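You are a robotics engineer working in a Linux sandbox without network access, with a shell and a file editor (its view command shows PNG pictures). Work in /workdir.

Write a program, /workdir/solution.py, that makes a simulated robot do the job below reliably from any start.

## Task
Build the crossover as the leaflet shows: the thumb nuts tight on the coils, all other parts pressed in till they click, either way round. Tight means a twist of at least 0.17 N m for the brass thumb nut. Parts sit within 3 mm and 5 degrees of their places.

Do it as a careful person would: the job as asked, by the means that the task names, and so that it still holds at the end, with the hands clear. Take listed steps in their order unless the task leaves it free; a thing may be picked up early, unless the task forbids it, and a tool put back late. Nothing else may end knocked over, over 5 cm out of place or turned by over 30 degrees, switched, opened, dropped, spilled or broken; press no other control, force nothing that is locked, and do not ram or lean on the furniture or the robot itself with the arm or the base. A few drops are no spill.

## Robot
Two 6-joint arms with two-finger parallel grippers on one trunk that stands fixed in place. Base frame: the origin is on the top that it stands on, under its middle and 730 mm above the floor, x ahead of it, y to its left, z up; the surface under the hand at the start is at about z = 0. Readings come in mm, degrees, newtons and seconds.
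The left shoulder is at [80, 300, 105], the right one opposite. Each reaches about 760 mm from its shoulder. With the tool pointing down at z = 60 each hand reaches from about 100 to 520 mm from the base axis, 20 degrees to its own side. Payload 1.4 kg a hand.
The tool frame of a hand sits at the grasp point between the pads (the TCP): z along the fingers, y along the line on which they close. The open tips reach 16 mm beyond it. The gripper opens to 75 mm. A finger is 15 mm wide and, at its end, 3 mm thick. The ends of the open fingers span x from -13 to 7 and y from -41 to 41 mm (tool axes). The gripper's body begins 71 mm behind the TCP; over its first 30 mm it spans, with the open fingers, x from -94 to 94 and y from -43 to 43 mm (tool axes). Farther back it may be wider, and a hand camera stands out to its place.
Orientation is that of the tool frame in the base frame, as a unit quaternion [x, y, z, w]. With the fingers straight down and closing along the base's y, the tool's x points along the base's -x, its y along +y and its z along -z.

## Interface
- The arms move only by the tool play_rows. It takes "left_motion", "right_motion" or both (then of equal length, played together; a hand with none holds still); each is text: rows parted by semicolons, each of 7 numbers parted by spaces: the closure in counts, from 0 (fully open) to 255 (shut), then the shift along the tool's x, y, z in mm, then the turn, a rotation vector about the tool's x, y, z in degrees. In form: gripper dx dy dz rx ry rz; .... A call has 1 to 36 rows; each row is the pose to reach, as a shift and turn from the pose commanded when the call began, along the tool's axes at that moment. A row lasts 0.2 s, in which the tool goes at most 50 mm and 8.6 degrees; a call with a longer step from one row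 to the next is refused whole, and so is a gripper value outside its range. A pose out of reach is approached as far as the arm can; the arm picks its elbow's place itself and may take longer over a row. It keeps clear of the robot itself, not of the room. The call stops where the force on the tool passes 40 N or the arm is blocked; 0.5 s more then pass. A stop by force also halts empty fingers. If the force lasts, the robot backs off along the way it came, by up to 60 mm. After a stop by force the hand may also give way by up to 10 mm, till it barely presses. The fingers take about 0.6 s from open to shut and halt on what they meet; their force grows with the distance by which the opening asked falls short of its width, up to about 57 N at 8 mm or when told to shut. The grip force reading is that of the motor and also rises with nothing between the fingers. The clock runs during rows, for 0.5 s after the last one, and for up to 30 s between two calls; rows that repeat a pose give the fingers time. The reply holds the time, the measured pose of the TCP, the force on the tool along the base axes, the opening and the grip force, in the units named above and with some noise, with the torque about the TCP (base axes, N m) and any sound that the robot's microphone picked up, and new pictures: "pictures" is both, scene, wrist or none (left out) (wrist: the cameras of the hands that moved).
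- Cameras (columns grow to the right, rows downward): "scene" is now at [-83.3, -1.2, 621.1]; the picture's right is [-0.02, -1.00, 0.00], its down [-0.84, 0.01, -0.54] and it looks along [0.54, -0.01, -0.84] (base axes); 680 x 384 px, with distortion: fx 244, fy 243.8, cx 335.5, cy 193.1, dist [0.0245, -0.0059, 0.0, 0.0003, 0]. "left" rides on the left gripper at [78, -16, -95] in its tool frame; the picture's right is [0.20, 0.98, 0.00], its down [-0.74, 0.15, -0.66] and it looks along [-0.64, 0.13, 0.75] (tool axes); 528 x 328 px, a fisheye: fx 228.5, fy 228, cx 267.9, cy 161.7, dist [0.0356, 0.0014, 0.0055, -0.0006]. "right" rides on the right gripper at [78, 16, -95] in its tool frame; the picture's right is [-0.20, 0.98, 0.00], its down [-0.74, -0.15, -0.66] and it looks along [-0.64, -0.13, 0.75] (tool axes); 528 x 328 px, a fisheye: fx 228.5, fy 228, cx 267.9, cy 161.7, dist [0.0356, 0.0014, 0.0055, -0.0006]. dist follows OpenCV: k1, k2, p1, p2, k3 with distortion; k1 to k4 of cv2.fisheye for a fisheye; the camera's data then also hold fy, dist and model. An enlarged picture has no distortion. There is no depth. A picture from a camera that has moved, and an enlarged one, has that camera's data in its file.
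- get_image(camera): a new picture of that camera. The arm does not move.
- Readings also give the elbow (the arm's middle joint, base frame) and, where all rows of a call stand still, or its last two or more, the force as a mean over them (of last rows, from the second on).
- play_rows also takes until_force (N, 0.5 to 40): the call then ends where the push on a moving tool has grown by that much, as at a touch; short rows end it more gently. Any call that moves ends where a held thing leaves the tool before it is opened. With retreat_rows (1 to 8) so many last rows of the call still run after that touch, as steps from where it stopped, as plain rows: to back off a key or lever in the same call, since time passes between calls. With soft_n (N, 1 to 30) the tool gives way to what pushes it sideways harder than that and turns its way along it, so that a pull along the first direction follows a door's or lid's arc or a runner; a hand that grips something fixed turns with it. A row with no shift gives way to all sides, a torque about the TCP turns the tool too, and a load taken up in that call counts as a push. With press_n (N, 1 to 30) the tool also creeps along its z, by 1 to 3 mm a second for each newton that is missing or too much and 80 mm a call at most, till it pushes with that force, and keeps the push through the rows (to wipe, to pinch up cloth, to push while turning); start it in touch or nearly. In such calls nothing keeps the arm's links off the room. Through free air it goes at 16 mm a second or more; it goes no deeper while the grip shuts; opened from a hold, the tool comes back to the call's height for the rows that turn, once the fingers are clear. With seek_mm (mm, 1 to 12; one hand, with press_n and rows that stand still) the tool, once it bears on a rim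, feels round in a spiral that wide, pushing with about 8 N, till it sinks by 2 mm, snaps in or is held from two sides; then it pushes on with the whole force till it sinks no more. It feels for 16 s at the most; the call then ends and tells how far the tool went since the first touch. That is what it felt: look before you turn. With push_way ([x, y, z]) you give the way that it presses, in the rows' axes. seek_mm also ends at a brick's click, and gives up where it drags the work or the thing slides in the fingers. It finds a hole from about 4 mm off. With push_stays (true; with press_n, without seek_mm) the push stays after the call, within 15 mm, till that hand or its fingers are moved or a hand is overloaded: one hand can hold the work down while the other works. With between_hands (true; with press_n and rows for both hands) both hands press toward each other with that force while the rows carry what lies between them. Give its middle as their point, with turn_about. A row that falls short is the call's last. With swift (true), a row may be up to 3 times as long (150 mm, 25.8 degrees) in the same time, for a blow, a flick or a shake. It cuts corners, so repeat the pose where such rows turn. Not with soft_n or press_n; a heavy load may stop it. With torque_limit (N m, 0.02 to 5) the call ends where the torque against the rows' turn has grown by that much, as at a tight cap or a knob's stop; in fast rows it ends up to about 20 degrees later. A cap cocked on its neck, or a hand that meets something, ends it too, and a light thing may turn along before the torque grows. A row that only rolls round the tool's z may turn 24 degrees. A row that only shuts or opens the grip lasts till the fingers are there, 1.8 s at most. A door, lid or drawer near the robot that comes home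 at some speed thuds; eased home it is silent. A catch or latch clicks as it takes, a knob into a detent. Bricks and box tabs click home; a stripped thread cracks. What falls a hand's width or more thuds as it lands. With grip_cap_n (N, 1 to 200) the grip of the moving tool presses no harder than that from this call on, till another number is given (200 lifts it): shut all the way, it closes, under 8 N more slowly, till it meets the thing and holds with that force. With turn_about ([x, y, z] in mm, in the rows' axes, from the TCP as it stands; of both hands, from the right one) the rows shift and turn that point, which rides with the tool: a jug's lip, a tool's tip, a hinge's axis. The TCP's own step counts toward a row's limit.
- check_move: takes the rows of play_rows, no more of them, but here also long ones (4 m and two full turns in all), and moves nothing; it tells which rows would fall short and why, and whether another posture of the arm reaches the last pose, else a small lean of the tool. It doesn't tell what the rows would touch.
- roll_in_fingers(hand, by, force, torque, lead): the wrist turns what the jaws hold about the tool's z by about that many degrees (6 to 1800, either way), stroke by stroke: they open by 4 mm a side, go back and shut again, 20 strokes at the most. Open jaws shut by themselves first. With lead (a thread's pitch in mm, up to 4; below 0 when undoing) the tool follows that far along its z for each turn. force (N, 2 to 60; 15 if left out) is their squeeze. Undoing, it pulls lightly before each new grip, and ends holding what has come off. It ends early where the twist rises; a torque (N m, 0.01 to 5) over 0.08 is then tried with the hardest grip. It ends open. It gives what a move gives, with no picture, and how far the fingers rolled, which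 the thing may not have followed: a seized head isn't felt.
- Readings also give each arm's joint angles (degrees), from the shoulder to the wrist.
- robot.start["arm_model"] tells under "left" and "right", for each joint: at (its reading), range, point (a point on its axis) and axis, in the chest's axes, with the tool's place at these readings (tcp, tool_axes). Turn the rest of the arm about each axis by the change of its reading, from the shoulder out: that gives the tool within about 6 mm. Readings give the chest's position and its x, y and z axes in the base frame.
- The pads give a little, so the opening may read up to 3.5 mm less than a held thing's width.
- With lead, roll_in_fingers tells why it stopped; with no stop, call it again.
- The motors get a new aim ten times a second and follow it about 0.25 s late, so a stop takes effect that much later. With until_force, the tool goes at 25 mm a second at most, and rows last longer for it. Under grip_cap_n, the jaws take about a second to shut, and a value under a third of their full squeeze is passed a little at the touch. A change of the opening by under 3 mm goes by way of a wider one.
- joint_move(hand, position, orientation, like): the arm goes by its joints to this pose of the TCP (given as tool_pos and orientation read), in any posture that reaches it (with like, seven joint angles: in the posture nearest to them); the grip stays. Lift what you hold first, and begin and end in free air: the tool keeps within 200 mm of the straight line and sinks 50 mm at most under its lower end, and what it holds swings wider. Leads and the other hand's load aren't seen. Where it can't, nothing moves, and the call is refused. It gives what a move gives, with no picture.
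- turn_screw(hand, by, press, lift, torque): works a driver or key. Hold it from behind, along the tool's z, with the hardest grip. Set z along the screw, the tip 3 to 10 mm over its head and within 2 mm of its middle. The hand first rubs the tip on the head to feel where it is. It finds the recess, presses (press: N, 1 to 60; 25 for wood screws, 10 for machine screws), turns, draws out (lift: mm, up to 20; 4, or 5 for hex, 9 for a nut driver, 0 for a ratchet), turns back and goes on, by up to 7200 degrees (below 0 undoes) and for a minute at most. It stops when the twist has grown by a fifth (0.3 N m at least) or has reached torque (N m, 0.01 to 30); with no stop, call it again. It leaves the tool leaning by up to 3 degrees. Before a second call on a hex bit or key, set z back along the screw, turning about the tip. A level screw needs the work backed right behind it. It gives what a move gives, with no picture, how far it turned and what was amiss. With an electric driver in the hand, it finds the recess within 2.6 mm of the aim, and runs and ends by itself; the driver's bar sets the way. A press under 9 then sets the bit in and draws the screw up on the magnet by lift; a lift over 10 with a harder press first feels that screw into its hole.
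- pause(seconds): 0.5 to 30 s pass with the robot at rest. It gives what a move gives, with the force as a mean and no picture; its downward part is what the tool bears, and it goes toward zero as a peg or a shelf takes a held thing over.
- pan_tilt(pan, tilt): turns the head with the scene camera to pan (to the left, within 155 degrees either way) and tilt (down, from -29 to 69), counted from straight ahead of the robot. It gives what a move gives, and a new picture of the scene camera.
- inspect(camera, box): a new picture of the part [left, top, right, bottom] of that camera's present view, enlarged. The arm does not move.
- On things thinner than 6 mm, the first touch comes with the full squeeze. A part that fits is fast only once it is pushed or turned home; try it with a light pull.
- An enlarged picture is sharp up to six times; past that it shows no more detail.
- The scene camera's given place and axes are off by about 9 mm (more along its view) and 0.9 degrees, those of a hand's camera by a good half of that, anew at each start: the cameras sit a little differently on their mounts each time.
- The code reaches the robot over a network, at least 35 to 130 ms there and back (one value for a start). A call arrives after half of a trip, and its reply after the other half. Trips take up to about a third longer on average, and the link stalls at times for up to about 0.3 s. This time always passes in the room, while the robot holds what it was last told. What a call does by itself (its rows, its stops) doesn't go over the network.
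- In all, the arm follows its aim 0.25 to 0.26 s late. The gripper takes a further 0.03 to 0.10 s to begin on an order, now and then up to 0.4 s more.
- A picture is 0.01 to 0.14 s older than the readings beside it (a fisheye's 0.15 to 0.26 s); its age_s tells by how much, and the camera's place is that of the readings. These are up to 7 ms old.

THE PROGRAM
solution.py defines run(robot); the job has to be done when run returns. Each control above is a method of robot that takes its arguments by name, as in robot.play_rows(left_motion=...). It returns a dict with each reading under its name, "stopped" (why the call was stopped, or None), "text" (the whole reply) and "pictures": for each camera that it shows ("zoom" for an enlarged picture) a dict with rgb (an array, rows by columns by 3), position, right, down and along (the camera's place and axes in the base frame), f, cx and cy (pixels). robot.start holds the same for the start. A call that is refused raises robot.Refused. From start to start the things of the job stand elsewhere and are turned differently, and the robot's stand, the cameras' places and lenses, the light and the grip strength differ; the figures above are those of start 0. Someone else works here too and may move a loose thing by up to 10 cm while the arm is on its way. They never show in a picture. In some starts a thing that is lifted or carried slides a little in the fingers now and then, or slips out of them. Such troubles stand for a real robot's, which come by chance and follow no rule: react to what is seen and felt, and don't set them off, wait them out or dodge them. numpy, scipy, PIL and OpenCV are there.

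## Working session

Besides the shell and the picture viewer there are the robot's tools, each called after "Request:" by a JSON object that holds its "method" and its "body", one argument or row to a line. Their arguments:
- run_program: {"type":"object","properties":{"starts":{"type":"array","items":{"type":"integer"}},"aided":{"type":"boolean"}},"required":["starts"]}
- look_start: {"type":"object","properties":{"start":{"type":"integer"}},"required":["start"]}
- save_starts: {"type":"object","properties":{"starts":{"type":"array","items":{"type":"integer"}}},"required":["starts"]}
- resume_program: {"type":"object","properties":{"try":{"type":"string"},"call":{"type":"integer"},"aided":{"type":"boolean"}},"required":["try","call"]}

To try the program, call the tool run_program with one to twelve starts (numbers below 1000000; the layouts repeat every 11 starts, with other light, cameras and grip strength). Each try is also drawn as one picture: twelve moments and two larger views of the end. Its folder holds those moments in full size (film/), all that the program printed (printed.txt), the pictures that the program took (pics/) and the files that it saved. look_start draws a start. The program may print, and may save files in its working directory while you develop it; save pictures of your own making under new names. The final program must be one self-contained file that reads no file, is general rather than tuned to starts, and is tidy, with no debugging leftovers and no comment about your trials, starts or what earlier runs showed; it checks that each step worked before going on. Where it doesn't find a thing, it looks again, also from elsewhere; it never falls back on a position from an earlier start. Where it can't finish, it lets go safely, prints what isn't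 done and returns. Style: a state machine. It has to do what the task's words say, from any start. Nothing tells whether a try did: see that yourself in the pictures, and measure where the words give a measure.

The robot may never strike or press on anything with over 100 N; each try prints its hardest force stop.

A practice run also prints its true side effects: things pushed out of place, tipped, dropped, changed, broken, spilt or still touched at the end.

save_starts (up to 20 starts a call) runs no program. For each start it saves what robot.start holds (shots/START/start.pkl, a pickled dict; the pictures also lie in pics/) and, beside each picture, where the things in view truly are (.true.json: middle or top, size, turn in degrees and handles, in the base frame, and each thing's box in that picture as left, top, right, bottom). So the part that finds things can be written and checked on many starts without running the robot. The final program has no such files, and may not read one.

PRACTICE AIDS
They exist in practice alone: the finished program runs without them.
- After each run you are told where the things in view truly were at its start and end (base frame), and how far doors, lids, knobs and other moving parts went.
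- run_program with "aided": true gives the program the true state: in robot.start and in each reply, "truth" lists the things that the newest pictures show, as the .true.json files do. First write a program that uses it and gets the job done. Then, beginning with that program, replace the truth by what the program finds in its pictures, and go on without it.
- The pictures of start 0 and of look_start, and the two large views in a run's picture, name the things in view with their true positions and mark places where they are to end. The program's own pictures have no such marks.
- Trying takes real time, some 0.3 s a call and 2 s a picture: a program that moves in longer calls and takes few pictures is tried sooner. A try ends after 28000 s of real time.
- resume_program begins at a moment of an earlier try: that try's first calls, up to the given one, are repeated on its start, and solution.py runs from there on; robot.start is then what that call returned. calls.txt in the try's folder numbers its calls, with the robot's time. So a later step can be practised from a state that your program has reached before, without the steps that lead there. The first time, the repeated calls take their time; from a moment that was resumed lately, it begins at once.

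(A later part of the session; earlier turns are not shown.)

Request:
{"method": "run_program", "body": {
  "starts": [206,209,210,211,212,213,214,215]
}}

```text
start 206: the program ran to its end; ended at 1275 s after 671 calls; force stops 0; side effects: none; picture: runs/037_start206/film.png
truly, at the start (base frame, mm): large copper coil middle [536.0, 355.0, 23.0], turned -148.0 degrees; medium copper coil middle [356.0, 359.0, 24.0], turned 104.0 degrees; small copper coil middle [280.0, 423.0, 22.0], turned -140.0 degrees; brass thumb nut middle [165.0, 143.0, 10.0], turned -48.0 degrees; brass thumb nut middle [181.0, 39.0, 11.0], turned 94.0 degrees; brass thumb nut middle [437.0, 423.0, 21.0], turned 170.0 degrees; ceramic resistor middle [231.0, -215.0, 20.0], turned 50.0 degrees; ceramic resistor middle [568.0, -192.0, 9.0], turned -174.0 degrees; green terminal block middle [248.0, 179.0, 21.0], turned 171.0 degrees; green terminal block middle [247.0, 5.0, 21.0], turned -4.0 degrees; orange blade fuse middle [549.0, -265.0, 5.0], turned -132.0 degrees; yellow can capacitor middle [426.0, -327.0, 23.0], turned -50.0 degrees; blue can capacitor middle [245.0, -281.0, 31.0], turned -178.0 degrees; red can capacitor middle [475.0, -116.0, 29.0], turned 0.0 degrees; black can capacitor middle [341.0, -323.0, 15.0], turned -31.0 degrees; circuit board middle [357.0, 65.0, 38.0], turned -90.0 degrees
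truly, at the end (base frame, mm): large copper coil middle [398.0, 151.0, 37.0], turned -61.0 degrees; medium copper coil middle [398.0, 74.0, 35.0], turned 149.0 degrees; small copper coil middle [398.0, 6.0, 33.0], turned 142.0 degrees; brass thumb nut middle [398.0, 151.0, 61.0], turned -37.0 degrees; brass thumb nut middle [398.0, 74.0, 57.0], turned 108.0 degrees; brass thumb nut middle [398.0, 6.0, 53.0], turned 75.0 degrees; ceramic resistor middle [318.0, -39.0, 31.0], turned -90.0 degrees; ceramic resistor middle [318.0, -6.0, 31.0], turned -90.0 degrees; green terminal block middle [358.0, 205.0, 32.0], turned -90.0 degrees; green terminal block middle [358.0, -73.0, 32.0], turned -90.0 degrees; orange blade fuse middle [406.0, -46.0, 33.0], turned 90.0 degrees; yellow can capacitor middle [321.0, 161.0, 44.0], turned 85.0 degrees; blue can capacitor middle [321.0, 113.0, 42.0], turned -150.0 degrees; red can capacitor middle [321.0, 69.0, 40.0], turned -105.0 degrees; black can capacitor middle [321.0, 30.0, 37.0], turned 13.0 degrees; cable reeler crank middle [306.0, 680.0, 312.0], turned to 0.0 degrees (shut 0.0, open 360.0)
truly, parts that move: flight case left latch turns from 0 (shut) to 70 (open) degrees: 0 at the start, 0 to 0 on the way, 0 at the end; cable reeler crank turns from 0 (shut) to 360 (open) degrees: 0 at the start, 0 to 0 on the way, 0 at the end
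grasp: the fingers are 0 mm apart on a part 58 mm wide
Fitted: the large coil at (40, 85).
Fitted: the medium coil at (40, 8).
grasp: the fingers are 0 mm apart on a part 38 mm wide
recover: the left arm was stopped: stopped in row 2 (left hand): the held thing left the tool; the commanded pose is now the measured one
Fitted: the small coil at (40, -60).
Fitted: the thumb nut at (40, 85).
Fitted: the thumb nut at (40, 8).
Fitted: the thumb nut at (40, -60).
Fitted: the resistor at (-40, -105).
Fitted: the resistor at (-40, -72).
Fitted: the terminal block at (0, -139).
Fitted: the terminal block at (0, 139).
Fitted: the fuse at (48, -112).
Fitted: the black capacitor at (-37, -36).
Fitted: the red capacitor at (-37, 3).
Fitted: the blue capacitor at (-37, 47).
Fitted: the yellow capacitor at (-37, 95).

start 209: the program ran to its end; ended at 1118 s after 635 calls; force stops 0; side effects: none; picture: runs/037_start209/film.png
truly, at the start (base frame, mm): large copper coil middle [439.0, 339.0, 26.0], turned 177.0 degrees; medium copper coil middle [209.0, 220.0, 24.0], turned -47.0 degrees; small copper coil middle [195.0, 306.0, 22.0], turned -26.0 degrees; brass thumb nut middle [339.0, 392.0, 21.0], turned -101.0 degrees; brass thumb nut middle [177.0, 25.0, 10.0], turned -119.0 degrees; brass thumb nut middle [484.0, 120.0, 21.0], turned -150.0 degrees; ceramic resistor middle [330.0, -224.0, 20.0], turned -116.0 degrees; ceramic resistor middle [256.0, -291.0, 20.0], turned -137.0 degrees; green terminal block middle [227.0, 68.0, 21.0], turned -5.0 degrees; green terminal block middle [396.0, -250.0, 21.0], turned 93.0 degrees; orange blade fuse middle [195.0, -229.0, 22.0], turned -110.0 degrees; yellow can capacitor middle [478.0, -97.0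, 34.0], turned 41.0 degrees; blue can capacitor middle [558.0, -261.0, 20.0], turned 65.0 degrees; red can capacitor middle [493.0, -226.0, 29.0], turned 13.0 degrees; black can capacitor middle [323.0, -125.0, 26.0], turned 7.0 degrees; circuit board middle [357.0, 65.0, 38.0], turned -90.0 degrees
truly, at the end (base frame, mm): large copper coil middle [399.0, 150.0, 37.0], turned 147.0 degrees; medium copper coil middle [398.0, 74.0, 35.0], turned 13.0 degrees; small copper coil middle [397.0, 5.0, 33.0], turned -12.0 degrees; brass thumb nut middle [398.0, 150.0, 61.0], turned 105.0 degrees; brass thumb nut middle [398.0, 73.0, 57.0], turned -75.0 degrees; brass thumb nut middle [397.0, 5.0, 53.0], turned 170.0 degrees; ceramic resistor middle [317.0, -6.0, 31.0], turned -90.0 degrees; ceramic resistor middle [317.0, -39.0, 31.0], turned -90.0 degrees; green terminal block middle [359.0, 204.0, 32.0], turned 90.0 degrees; green terminal block middle [357.0, -74.0, 32.0], turned 89.0 degrees; orange blade fuse middle [405.0, -47.0, 33.0], turned -90.0 degrees; yellow can capacitor middle [321.0, 161.0, 44.0], turned 55.0 degrees; blue can capacitor middle [321.0, 112.0, 42.0], turned -116.0 degrees; red can capacitor middle [321.0, 69.0, 40.0], turned 58.0 degrees; black can capacitor middle [321.0, 29.0, 37.0], turned 6.0 degrees; cable reeler crank middle [306.0, 680.0, 312.0], turned to 0.0 degrees (shut 0.0, open 360.0)
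truly, parts that move: flight case left latch turns from 0 (shut) to 70 (open) degrees: 0 at the start, 0 to 0 on the way, 0 at the end; cable reeler crank turns from 0 (shut) to 360 (open) degrees: 0 at the start, 0 to 0 on the way, 0 at the end
Fitted: the large coil at (40, 85).
Fitted: the medium coil at (40, 8).
Fitted: the small coil at (40, -60).
Fitted: the thumb nut at (40, 85).
Fitted: the thumb nut at (40, 8).
Fitted: the thumb nut at (40, -60).
Fitted: the resistor at (-40, -72).
Fitted: the resistor at (-40, -105).
Fitted: the terminal block at (0, -139).
Fitted: the terminal block at (0, 139).
Fitted: the fuse at (48, -112).
Fitted: the black capacitor at (-37, -36).
Fitted: the red capacitor at (-37, 3).
Fitted: the blue capacitor at (-37, 47).
Fitted: the yellow capacitor at (-37, 95).

start 210: the program ran to its end; ended at 1587 s after 732 calls; force stops 0; side effects: none; picture: runs/037_start210/film.png
truly, at the start (base frame, mm): large copper coil middle [482.0, 215.0, 26.0], turned 90.0 degrees; medium copper coil middle [542.0, 319.0, 19.0], turned -158.0 degrees; small copper coil middle [171.0, 127.0, 16.0], turned 177.0 degrees; brass thumb nut middle [194.0, 251.0, 21.0], turned 165.0 degrees; brass thumb nut middle [238.0, 171.0, 21.0], turned 163.0 degrees; ceramic resistor middle [220.0, 11.0, 20.0], turned -52.0 degrees; ceramic resistor middle [465.0, -16.0, 20.0], turned -165.0 degrees; green terminal block middle [168.0, -95.0, 10.0], turned 158.0 degrees; green terminal block middle [248.0, -271.0, 21.0], turned -175.0 degrees; orange blade fuse middle [518.0, -264.0, 22.0], turned 127.0 degrees; yellow can capacitor middle [339.0, -275.0, 34.0], turned 177.0 degrees; blue can capacitor middle [510.0, -326.0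, 20.0], turned -175.0 degrees; red can capacitor middle [411.0, -192.0, 29.0], turned -112.0 degrees; black can capacitor middle [424.0, -265.0, 26.0], turned -38.0 degrees; circuit board middle [357.0, 65.0, 38.0], turned -90.0 degrees; crossover kit board middle [357.0, 65.0, 10.0], turned -90.0 degrees
truly, at the end (base frame, mm): large copper coil middle [398.0, 150.0, 37.0], turned 90.0 degrees; medium copper coil middle [397.0, 74.0, 35.0], turned -84.0 degrees; small copper coil middle [397.0, 5.0, 33.0], turned -108.0 degrees; brass thumb nut middle [398.0, 5.0, 53.0], turned 162.0 degrees; brass thumb nut middle [398.0, 150.0, 61.0], turned -151.0 degrees; brass thumb nut middle [398.0, 73.0, 57.0], turned 2.0 degrees; ceramic resistor middle [318.0, -7.0, 31.0], turned -90.0 degrees; ceramic resistor middle [318.0, -40.0, 31.0], turned -90.0 degrees; green terminal block middle [358.0, 204.0, 32.0], turned -91.0 degrees; green terminal block middle [358.0, -74.0, 32.0], turned 90.0 degrees; orange blade fuse middle [406.0, -47.0, 33.0], turned -90.0 degrees; yellow can capacitor middle [321.0, 160.0, 45.0], turned -153.0 degrees; blue can capacitor middle [321.0, 112.0, 42.0], turned -70.0 degrees; red can capacitor middle [321.0, 68.0, 40.0], turned -113.0 degrees; black can capacitor middle [321.0, 29.0, 37.0], turned 36.0 degrees; cable reeler crank middle [306.0, 680.0, 312.0], turned to 0.0 degrees (shut 0.0, open 360.0)
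truly, parts that move: flight case left latch turns from 0 (shut) to 70 (open) degrees: 0 at the start, 0 to 0 on the way, 0 at the end; cable reeler crank turns from 0 (shut) to 360 (open) degrees: 0 at the start, 0 to 0 on the way, 0 at the end
Fitted: the large coil at (40, 85).
Fitted: the medium coil at (40, 8).
Fitted: the small coil at (40, -60).
grasp: the fingers are 0 mm apart on a part 25 mm wide
recover: the left arm was stopped: stopped in row 1 (left hand): the held thing left the tool; the commanded pose is now the measured one
Fitted: the thumb nut at (40, 85).
set_down: the left arm was stopped: stopped in row 14 (left hand): the held thing left the tool; the commanded pose is now the measured one
look: there is no grasp for the thumb nut
look: there is no grasp for the thumb nut
Fitted: the thumb nut at (40, 8).
carry: the thumb nut can't be fitted the way it lies in the fingers
Fitted: the thumb nut at (40, -60).
Fitted: the resistor at (-40, -72).
Fitted: the resistor at (-40, -105).
Fitted: the terminal block at (0, -139).
Fitted: the terminal block at (0, 139).
Fitted: the fuse at (48, -112).
Fitted: the black capacitor at (-37, -36).
Fitted: the red capacitor at (-37, 3).
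Fitted: the blue capacitor at (-37, 47).
Fitted: the yellow capacitor at (-37, 95).

start 211: the program ran to its end; ended at 1119 s after 636 calls; force stops 0; side effects: none; picture: runs/037_start211/film.png
truly, at the start (base frame, mm): large copper coil middle [550.0, 341.0, 21.0], turned -116.0 degrees; medium copper coil middle [177.0, 306.0, 20.0], turned -87.0 degrees; small copper coil middle [251.0, 285.0, 22.0], turned 77.0 degrees; brass thumb nut middle [418.0, 255.0, 21.0], turned -33.0 degrees; brass thumb nut middle [414.0, 306.0, 21.0], turned 92.0 degrees; brass thumb nut middle [240.0, 425.0, 21.0], turned -162.0 degrees; ceramic resistor middle [316.0, -269.0, 20.0], turned 33.0 degrees; ceramic resistor middle [158.0, -103.0, 9.0], turned -93.0 degrees; green terminal block middle [162.0, 73.0, 10.0], turned 9.0 degrees; green terminal block middle [232.0, -82.0, 21.0], turned 165.0 degrees; orange blade fuse middle [471.0, 11.0, 22.0], turned 154.0 degrees; yellow can capacitor middle [486.0, -115.0, 34.0], turned 131.0 degrees; blue can capacitor middle [331.0, -203.0, 31.0], turned 18.0 degrees; red can capacitor middle [433.0, -126.0, 29.0], turned 77.0 degrees; black can capacitor middle [289.0, -341.0, 15.0], turned 101.0 degrees; circuit board middle [357.0, 65.0, 38.0], turned -90.0 degrees
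truly, at the end (base frame, mm): large copper coil middle [398.0, 150.0, 37.0], turned -42.0 degrees; medium copper coil middle [397.0, 73.0, 35.0], turned 77.0 degrees; small copper coil middle [397.0, 6.0, 33.0], turned 107.0 degrees; brass thumb nut middle [398.0, 150.0, 61.0], turned -61.0 degrees; brass thumb nut middle [398.0, 73.0, 57.0], turned -56.0 degrees; brass thumb nut middle [397.0, 5.0, 53.0], turned 95.0 degrees; ceramic resistor middle [317.0, -7.0, 31.0], turned 90.0 degrees; ceramic resistor middle [317.0, -40.0, 31.0], turned -90.0 degrees; green terminal block middle [358.0, 204.0, 32.0], turned 90.0 degrees; green terminal block middle [357.0, -74.0, 32.0], turned 90.0 degrees; orange blade fuse middle [405.0, -47.0, 33.0], turned 89.0 degrees; yellow can capacitor middle [321.0, 160.0, 44.0], turned 175.0 degrees; blue can capacitor middle [321.0, 112.0, 42.0], turned 3.0 degrees; red can capacitor middle [321.0, 68.0, 40.0], turned 151.0 degrees; black can capacitor middle [321.0, 29.0, 37.0], turned 101.0 degrees; cable reeler crank middle [306.0, 680.0, 312.0], turned to 0.0 degrees (shut 0.0, open 360.0)
truly, parts that move: flight case left latch turns from 0 (shut) to 70 (open) degrees: 0 at the start, 0 to 0 on the way, 0 at the end; cable reeler crank turns from 0 (shut) to 360 (open) degrees: 0 at the start, 0 to 0 on the way, 0 at the end
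Fitted: the large coil at (40, 85).
Fitted: the medium coil at (40, 8).
Fitted: the small coil at (40, -60).
Fitted: the thumb nut at (40, 85).
Fitted: the thumb nut at (40, 8).
Fitted: the thumb nut at (40, -60).
Fitted: the resistor at (-40, -72).
Fitted: the resistor at (-40, -105).
Fitted: the terminal block at (0, -139).
Fitted: the terminal block at (0, 139).
Fitted: the fuse at (48, -112).
Fitted: the black capacitor at (-37, -36).
Fitted: the red capacitor at (-37, 3).
Fitted: the blue capacitor at (-37, 47).
Fitted: the yellow capacitor at (-37, 95).

start 212: the program ran to its end; ended at 1152 s after 655 calls; force stops 0; side effects: none; picture: runs/037_start212/film.png
truly, at the start (base frame, mm): large copper coil middle [503.0, 400.0, 26.0], turned 0.0 degrees; medium copper coil middle [208.0, 365.0, 24.0], turned -57.0 degrees; small copper coil middle [454.0, 326.0, 22.0], turned -177.0 degrees; brass thumb nut middle [472.0, 41.0, 21.0], turned -143.0 degrees; brass thumb nut middle [503.0, 270.0, 21.0], turned 113.0 degrees; brass thumb nut middle [471.0, 163.0, 21.0], turned -111.0 degrees; ceramic resistor middle [373.0, -201.0, 20.0], turned -118.0 degrees; ceramic resistor middle [254.0, -299.0, 20.0], turned 12.0 degrees; green terminal block middle [208.0, -11.0, 21.0], turned -85.0 degrees; green terminal block middle [220.0, -128.0, 21.0], turned -171.0 degrees; orange blade fuse middle [406.0, -151.0, 22.0], turned -3.0 degrees; yellow can capacitor middle [234.0, 51.0, 34.0], turned 1.0 degrees; blue can capacitor middle [501.0, -108.0, 31.0], turned -15.0 degrees; red can capacitor middle [553.0, -221.0, 18.0], turned 149.0 degrees; black can capacitor middle [510.0, -235.0, 26.0], turned 86.0 degrees; circuit board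 middle [357.0, 65.0, 38.0], turned -90.0 degrees
truly, at the end (base frame, mm): large copper coil middle [396.0, 151.0, 37.0], turned -29.0 degrees; medium copper coil middle [396.0, 74.0, 35.0], turned -162.0 degrees; small copper coil middle [397.0, 6.0, 33.0], turned 153.0 degrees; brass thumb nut middle [397.0, 6.0, 53.0], turned -168.0 degrees; brass thumb nut middle [397.0, 74.0, 57.0], turned 57.0 degrees; brass thumb nut middle [397.0, 151.0, 61.0], turned -152.0 degrees; ceramic resistor middle [317.0, -6.0, 31.0], turned -90.0 degrees; ceramic resistor middle [318.0, -39.0, 31.0], turned -90.0 degrees; green terminal block middle [358.0, -73.0, 32.0], turned -90.0 degrees; green terminal block middle [357.0, 205.0, 32.0], turned 90.0 degrees; orange blade fuse middle [406.0, -46.0, 33.0], turned 90.0 degrees; yellow can capacitor middle [320.0, 161.0, 44.0], turned 47.0 degrees; blue can capacitor middle [320.0, 113.0, 42.0], turned 15.0 degrees; red can capacitor middle [320.0, 69.0, 40.0], turned 60.0 degrees; black can capacitor middle [320.0, 30.0, 37.0], turned 146.0 degrees; cable reeler crank middle [306.0, 680.0, 312.0], turned to 0.0 degrees (shut 0.0, open 360.0)
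truly, parts that move: flight case left latch turns from 0 (shut) to 70 (open) degrees: 0 at the start, 0 to 0 on the way, 0 at the end; cable reeler crank turns from 0 (shut) to 360 (open) degrees: 0 at the start, 0 to 0 on the way, 0 at the end
Fitted: the large coil at (40, 85).
Fitted: the medium coil at (40, 8).
Fitted: the small coil at (40, -60).
Fitted: the thumb nut at (40, 85).
Fitted: the thumb nut at (40, 8).
Fitted: the thumb nut at (40, -60).
Fitted: the resistor at (-40, -105).
Fitted: the resistor at (-40, -72).
Fitted: the terminal block at (0, -139).
Fitted: the terminal block at (0, 139).
Fitted: the fuse at (48, -112).
Fitted: the black capacitor at (-37, -36).
Fitted: the red capacitor at (-37, 3).
Fitted: the blue capacitor at (-37, 47).
Fitted: the yellow capacitor at (-37, 95).

start 213: the program ran to its end; ended at 1058 s after 586 calls; force stops 0; side effects: none; picture: runs/037_start213/film.png
truly, at the start (base frame, mm): large copper coil middle [309.0, 326.0, 26.0], turned 67.0 degrees; medium copper coil middle [532.0, 392.0, 21.0], turned -99.0 degrees; small copper coil middle [208.0, 314.0, 22.0], turned -154.0 degrees; brass thumb nut middle [487.0, 22.0, 21.0], turned 139.0 degrees; brass thumb nut middle [467.0, 318.0, 21.0], turned -134.0 degrees; brass thumb nut middle [325.0, 430.0, 21.0], turned 63.0 degrees; ceramic resistor middle [496.0, -270.0, 20.0], turned -138.0 degrees; ceramic resistor middle [249.0, 19.0, 20.0], turned 12.0 degrees; green terminal block middle [287.0, -277.0, 21.0], turned 124.0 degrees; green terminal block middle [169.0, -11.0, 10.0], turned -135.0 degrees; orange blade fuse middle [480.0, -37.0, 22.0], turned -140.0 degrees; yellow can capacitor middle [552.0, -277.0, 23.0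], turned 121.0 degrees; blue can capacitor middle [375.0, -210.0, 31.0], turned -81.0 degrees; red can capacitor middle [171.0, -245.0, 18.0], turned 62.0 degrees; black can capacitor middle [496.0, -84.0, 26.0], turned 164.0 degrees; circuit board middle [357.0, 65.0, 38.0], turned -90.0 degrees
truly, at the end (base frame, mm): large copper coil middle [398.0, 151.0, 37.0], turned 67.0 degrees; medium copper coil middle [397.0, 74.0, 35.0], turned 155.0 degrees; small copper coil middle [397.0, 6.0, 33.0], turned -124.0 degrees; brass thumb nut middle [397.0, 73.0, 57.0], turned 125.0 degrees; brass thumb nut middle [397.0, 150.0, 61.0], turned -166.0 degrees; brass thumb nut middle [398.0, 5.0, 53.0], turned -53.0 degrees; ceramic resistor middle [318.0, -40.0, 31.0], turned -90.0 degrees; ceramic resistor middle [318.0, -7.0, 31.0], turned 90.0 degrees; green terminal block middle [358.0, -74.0, 32.0], turned 90.0 degrees; green terminal block middle [357.0, 204.0, 32.0], turned -90.0 degrees; orange blade fuse middle [406.0, -47.0, 33.0], turned -90.0 degrees; yellow can capacitor middle [320.0, 160.0, 44.0], turned 31.0 degrees; blue can capacitor middle [320.0, 112.0, 42.0], turned -66.0 degrees; red can capacitor middle [320.0, 68.0, 40.0], turned -132.0 degrees; black can capacitor middle [320.0, 29.0, 37.0], turned 164.0 degrees; cable reeler crank middle [306.0, 680.0, 312.0], turned to 0.0 degrees (shut 0.0, open 360.0)
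truly, parts that move: flight case left latch turns from 0 (shut) to 70 (open) degrees: 0 at the start, 0 to 0 on the way, 0 at the end; cable reeler crank turns from 0 (shut) to 360 (open) degrees: 0 at the start, 0 to 0 on the way, 0 at the end
Fitted: the large coil at (40, 85).
Fitted: the medium coil at (40, 8).
Fitted: the small coil at (40, -60).
Fitted: the thumb nut at (40, 85).
Fitted: the thumb nut at (40, 8).
Fitted: the thumb nut at (40, -60).
Fitted: the resistor at (-40, -72).
Fitted: the resistor at (-40, -105).
Fitted: the terminal block at (0, -139).
Fitted: the terminal block at (0, 139).
Fitted: the fuse at (48, -112).
Fitted: the black capacitor at (-37, -36).
Fitted: the red capacitor at (-37, 3).
Fitted: the blue capacitor at (-37, 47).
Fitted: the yellow capacitor at (-37, 95).

start 214: the program ran to its end; ended at 1103 s after 645 calls; force stops 0; side effects: none; picture: runs/037_start214/film.png
truly, at the start (base frame, mm): large copper coil middle [330.0, 287.0, 26.0], turned 97.0 degrees; medium copper coil middle [210.0, 68.0, 24.0], turned -145.0 degrees; small copper coil middle [460.0, 372.0, 22.0], turned 145.0 degrees; brass thumb nut middle [167.0, 218.0, 10.0], turned 86.0 degrees; brass thumb nut middle [233.0, 169.0, 21.0], turned -144.0 degrees; brass thumb nut middle [198.0, 347.0, 21.0], turned 29.0 degrees; ceramic resistor middle [509.0, -81.0, 20.0], turned -179.0 degrees; ceramic resistor middle [393.0, -151.0, 20.0], turned 14.0 degrees; green terminal block middle [174.0, 139.0, 16.0], turned -71.0 degrees; green terminal block middle [260.0, -297.0, 21.0], turned 36.0 degrees; orange blade fuse middle [447.0, -233.0, 22.0], turned 162.0 degrees; yellow can capacitor middle [327.0, -193.0, 34.0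], turned -134.0 degrees; blue can capacitor middle [490.0, -226.0, 31.0], turned -95.0 degrees; red can capacitor middle [465.0, 23.0, 29.0], turned 110.0 degrees; black can capacitor middle [178.0, -119.0, 15.0], turned -108.0 degrees; circuit board middle [357.0, 65.0, 38.0], turned -90.0 degrees
truly, at the end (base frame, mm): large copper coil middle [398.0, 150.0, 37.0], turned 142.0 degrees; medium copper coil middle [398.0, 73.0, 35.0], turned -70.0 degrees; small copper coil middle [397.0, 5.0, 33.0], turned 85.0 degrees; brass thumb nut middle [397.0, 5.0, 53.0], turned 132.0 degrees; brass thumb nut middle [398.0, 73.0, 57.0], turned -129.0 degrees; brass thumb nut middle [398.0, 150.0, 61.0], turned -69.0 degrees; ceramic resistor middle [317.0, -40.0, 31.0], turned -90.0 degrees; ceramic resistor middle [317.0, -7.0, 31.0], turned -90.0 degrees; green terminal block middle [359.0, 204.0, 32.0], turned -91.0 degrees; green terminal block middle [356.0, -74.0, 32.0], turned 89.0 degrees; orange blade fuse middle [405.0, -47.0, 33.0], turned -90.0 degrees; yellow can capacitor middle [321.0, 160.0, 44.0], turned -149.0 degrees; blue can capacitor middle [321.0, 112.0, 42.0], turned 85.0 degrees; red can capacitor middle [321.0, 68.0, 40.0], turned -11.0 degrees; black can capacitor middle [320.0, 29.0, 37.0], turned -154.0 degrees; circuit board middle [358.0, 65.0, 38.0], turned -90.0 degrees
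truly, parts that move: flight case left latch turns from 0 (shut) to 70 (open) degrees: 0 at the start, 0 to 0 on the way, 0 at the end; cable reeler crank turns from 0 (shut) to 360 (open) degrees: 0 at the start, 0 to 0 on the way, 0 at the end
Fitted: the large coil at (40, 85).
Fitted: the medium coil at (40, 8).
Fitted: the small coil at (40, -60).
Fitted: the thumb nut at (40, 85).
Fitted: the thumb nut at (40, 8).
Fitted: the thumb nut at (40, -60).
Fitted: the resistor at (-40, -72).
Fitted: the resistor at (-40, -105).
Fitted: the terminal block at (0, -139).
Fitted: the terminal block at (0, 139).
Fitted: the fuse at (48, -112).
Fitted: the black capacitor at (-37, -36).
Fitted: the red capacitor at (-37, 3).
Fitted: the blue capacitor at (-37, 47).
Fitted: the yellow capacitor at (-37, 95).

start 215: the program ran to its end; ended at 1494 s after 738 calls; force stops 0; side effects: none; picture: runs/037_start215/film.png
truly, at the start (base frame, mm): large copper coil middle [194.0, 241.0, 26.0], turned 16.0 degrees; medium copper coil middle [451.0, 395.0, 24.0], turned 25.0 degrees; small copper coil middle [486.0, 198.0, 22.0], turned 158.0 degrees; brass thumb nut middle [313.0, 384.0, 21.0], turned 18.0 degrees; brass thumb nut middle [242.0, 75.0, 21.0], turned 66.0 degrees; brass thumb nut middle [155.0, 87.0, 10.0], turned 27.0 degrees; ceramic resistor middle [547.0, -172.0, 9.0], turned 20.0 degrees; ceramic resistor middle [180.0, -15.0, 16.0], turned -101.0 degrees; green terminal block middle [296.0, -333.0, 8.0], turned 45.0 degrees; green terminal block middle [140.0, -219.0, 10.0], turned 134.0 degrees; orange blade fuse middle [197.0, -239.0, 22.0], turned -78.0 degrees; yellow can capacitor middle [443.0, -254.0, 34.0], turned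 -164.0 degrees; blue can capacitor middle [569.0, -263.0, 20.0], turned 127.0 degrees; red can capacitor middle [359.0, -187.0, 29.0], turned -54.0 degrees; black can capacitor middle [268.0, -247.0, 26.0], turned 43.0 degrees; circuit board middle [357.0, 65.0, 38.0], turned -90.0 degrees
truly, at the end (base frame, mm): large copper coil middle [398.0, 151.0, 37.0], turned 61.0 degrees; medium copper coil middle [397.0, 74.0, 35.0], turned -36.0 degrees; small copper coil middle [397.0, 6.0, 33.0], turned 128.0 degrees; brass thumb nut middle [398.0, 5.0, 53.0], turned -129.0 degrees; brass thumb nut middle [398.0, 150.0, 61.0], turned 66.0 degrees; brass thumb nut middle [398.0, 73.0, 57.0], turned 28.0 degrees; ceramic resistor middle [318.0, -39.0, 31.0], turned -90.0 degrees; ceramic resistor middle [318.0, -6.0, 31.0], turned 90.0 degrees; green terminal block middle [358.0, 204.0, 32.0], turned -90.0 degrees; green terminal block middle [357.0, -74.0, 32.0], turned -90.0 degrees; orange blade fuse middle [405.0, -47.0, 33.0], turned -90.0 degrees; yellow can capacitor middle [321.0, 161.0, 44.0], turned 121.0 degrees; blue can capacitor middle [321.0, 112.0, 42.0], turned -143.0 degrees; red can capacitor middle [321.0, 69.0, 40.0], turned 170.0 degrees; black can capacitor middle [321.0, 30.0, 37.0], turned 72.0 degrees; cable reeler crank middle [306.0, 680.0, 312.0], turned to 0.0 degrees (shut 0.0, open 360.0)
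truly, parts that move: flight case left latch turns from 0 (shut) to 70 (open) degrees: 0 at the start, 0 to 0 on the way, 0 at the end; cable reeler crank turns from 0 (shut) to 360 (open) degrees: 0 at the start, 0 to 0 on the way, 0 at the end
Fitted: the large coil at (40, 85).
Fitted: the medium coil at (40, 8).
Fitted: the small coil at (40, -60).
Fitted: the thumb nut at (40, 85).
Fitted: the thumb nut at (40, 8).
Fitted: the thumb nut at (40, -60).
Fitted: the resistor at (-40, -72).
The resistor lies in its place but does not click, so it is taken to be upside down.
Fitted: the resistor at (-40, -105).
Fitted: the terminal block at (0, -139).
Fitted: the terminal block at (0, 139).
Fitted: the fuse at (48, -112).
Fitted: the black capacitor at (-37, -36).
Fitted: the red capacitor at (-37, 3).
Fitted: the blue capacitor at (-37, 47).
Fitted: the yellow capacitor at (-37, 95).
```

```bash
cd /workdir && python summ.py 037 && ls runs | tail -20 && wc -l src/*.py
```

```text
037_start206 twist [('0.49', '-0.3'), ('0.41', '0.2'), ('0.36', '-0.2')] snaps 9 misses 1 slid 0 turned 0 regrasp 4
    reg [0.6, 0.69, 0.71, 0.71] near [0.5, 0.54, 0.54, 0.55] down [0.84, 0.93, 1.11] verify (0.79, 2.5) heard ["! {'stopped': 'stopped in row 2 (left hand): the held thing left the tool; the commanded pose is now the measured one'}"] ['TROUBLE the fingers are 0 mm apart on a part 58 mm wide', 'TROUBLE the fingers are 0 mm apart on a part 38 mm wide', 'TROUBLE the left arm was stopped: stopped in row 2 (left hand): the held thing left the tool; the commanded pose is now the measured one']   verify yellow capacitor 0.82 2.5  #169
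037_start209 twist [('0.49', '-0.1'), ('0.4', '-0.5'), ('0.35', '-0.0')] snaps 9 misses 4 slid 2 turned 1 regrasp 1
    reg [0.57, 0.67, 0.7, 0.77] near [0.51, 0.52, 0.6, 0.61] down [0.92, 1.04, 1.27] verify (0.75, 3.1) heard [] []   verify yellow capacitor 0.86 3.1  #165
037_start210 twist [('0.37', '-0.1'), ('0.33', '0.8'), ('0.47', '-0.1')] snaps 9 misses 2 slid 0 turned 4 regrasp 3
    reg [0.59, 0.6, 0.66, 0.68] near [0.37, 0.46, 0.5, 0.51] down [1.16, 1.58, 2.34] verify (0.79, 1.6) heard ["! {'stopped': 'stopped in row 1 (left hand): the held thing left the tool; the commanded pose is now the measured one'}", "! {'stopped': 'stopped in row 14 (left hand): the held thing left the tool; the commanded pose is now the measured one', 'heard': 'thud'}"] ['TROUBLE the fingers are 0 mm apart on a part 25 mm wide', 'TROUBLE the left arm was stopped: stopped in row 1 (left hand): the held thing left the tool; the commanded pose is now the measured one', 'TROUBLE the left arm was stopped: stopped in row 14 (left hand): the held thing left the tool; the commanded pose is now the measured one', 'TROUBLE there is no grasp for the thumb nut', 'TROUBLE there is no grasp for the thumb nut', "TROUBLE the thumb nut can't be fitted the way it lies in the fingers"]   verify yellow capacitor 0.85 1.4  #191
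037_start211 twist [('0.51', '-0.3'), ('0.38', '0.5'), ('0.33', '0.2')] snaps 9 misses 6 slid 0 turned 0 regrasp 2
    reg [0.52, 0.53, 0.62, 0.64] near [0.57, 0.57, 0.59, 0.6] down [1.08, 1.2, 2.3] verify (0.77, 2.9) heard [] []   verify yellow capacitor 0.86 2.9  #168
037_start212 twist [('0.35', '0.3'), ('0.35', '1.0'), ('0.46', '-0.2')] snaps 9 misses 3 slid 0 turned 0 regrasp 1
    reg [0.65, 0.69, 0.72, 0.74] near [0.46, 0.52, 0.54, 0.54] down [1.17, 2.1, 2.13] verify (0.77, 2.4) heard [] []   verify yellow capacitor 0.82 2.4  #163
037_start213 twist [('0.49', '0.1'), ('0.37', '0.2'), ('0.38', '-0.3')] snaps 9 misses 0 slid 0 turned 0 regrasp 2
    reg [0.48, 0.52, 0.54, 0.58] near [0.47, 0.49, 0.54, 0.59] down [0.99, 1.14, 1.83] verify (0.69, 1.6) heard [] []   verify yellow capacitor 0.85 1.2  #156
037_start214 twist [('0.34', '0.2'), ('0.43', '0.2'), ('0.37', '-0.0')] snaps 9 misses 0 slid 0 turned 0 regrasp 1
    reg [0.6, 0.68, 0.7, 0.77] near [0.63, 0.66, 0.68, 0.71] down [1.09, 1.33, 1.94] verify (0.82, 3.5) heard [] []   verify yellow capacitor 0.86 3.5  #155
037_start215 twist [('0.36', '0.2'), ('0.34', '-0.1'), ('0.37', '-0.3')] snaps 9 misses 2 slid 1 turned 0 regrasp 7
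    reg [0.2, 0.45, 0.45, 0.45] near [0.55, 0.56, 0.57, 0.57] down [0.84, 0.88, 0.91] verify (0.74, 2.0) heard [] []   verify yellow capacitor 0.85 1.6  #193
033_start39
033_start44
034_start0
034_start1
035_start200
035_start201
035_start202
035_start203
036_start204
036_start205
036_start207
036_start208
037_start206
037_start209
037_start210
037_start211
037_start212
037_start213
037_start214
037_start215
   199 src/a_geometry.py
   128 src/b_solids.py
   258 src/c_things.py
   249 src/d_vision.py
   230 src/e_finding.py
    89 src/f_room.py
   279 src/g_arm.py
   156 src/h_planner.py
    69 src/i_head.py
   743 src/j_job.py
  2400 total
```

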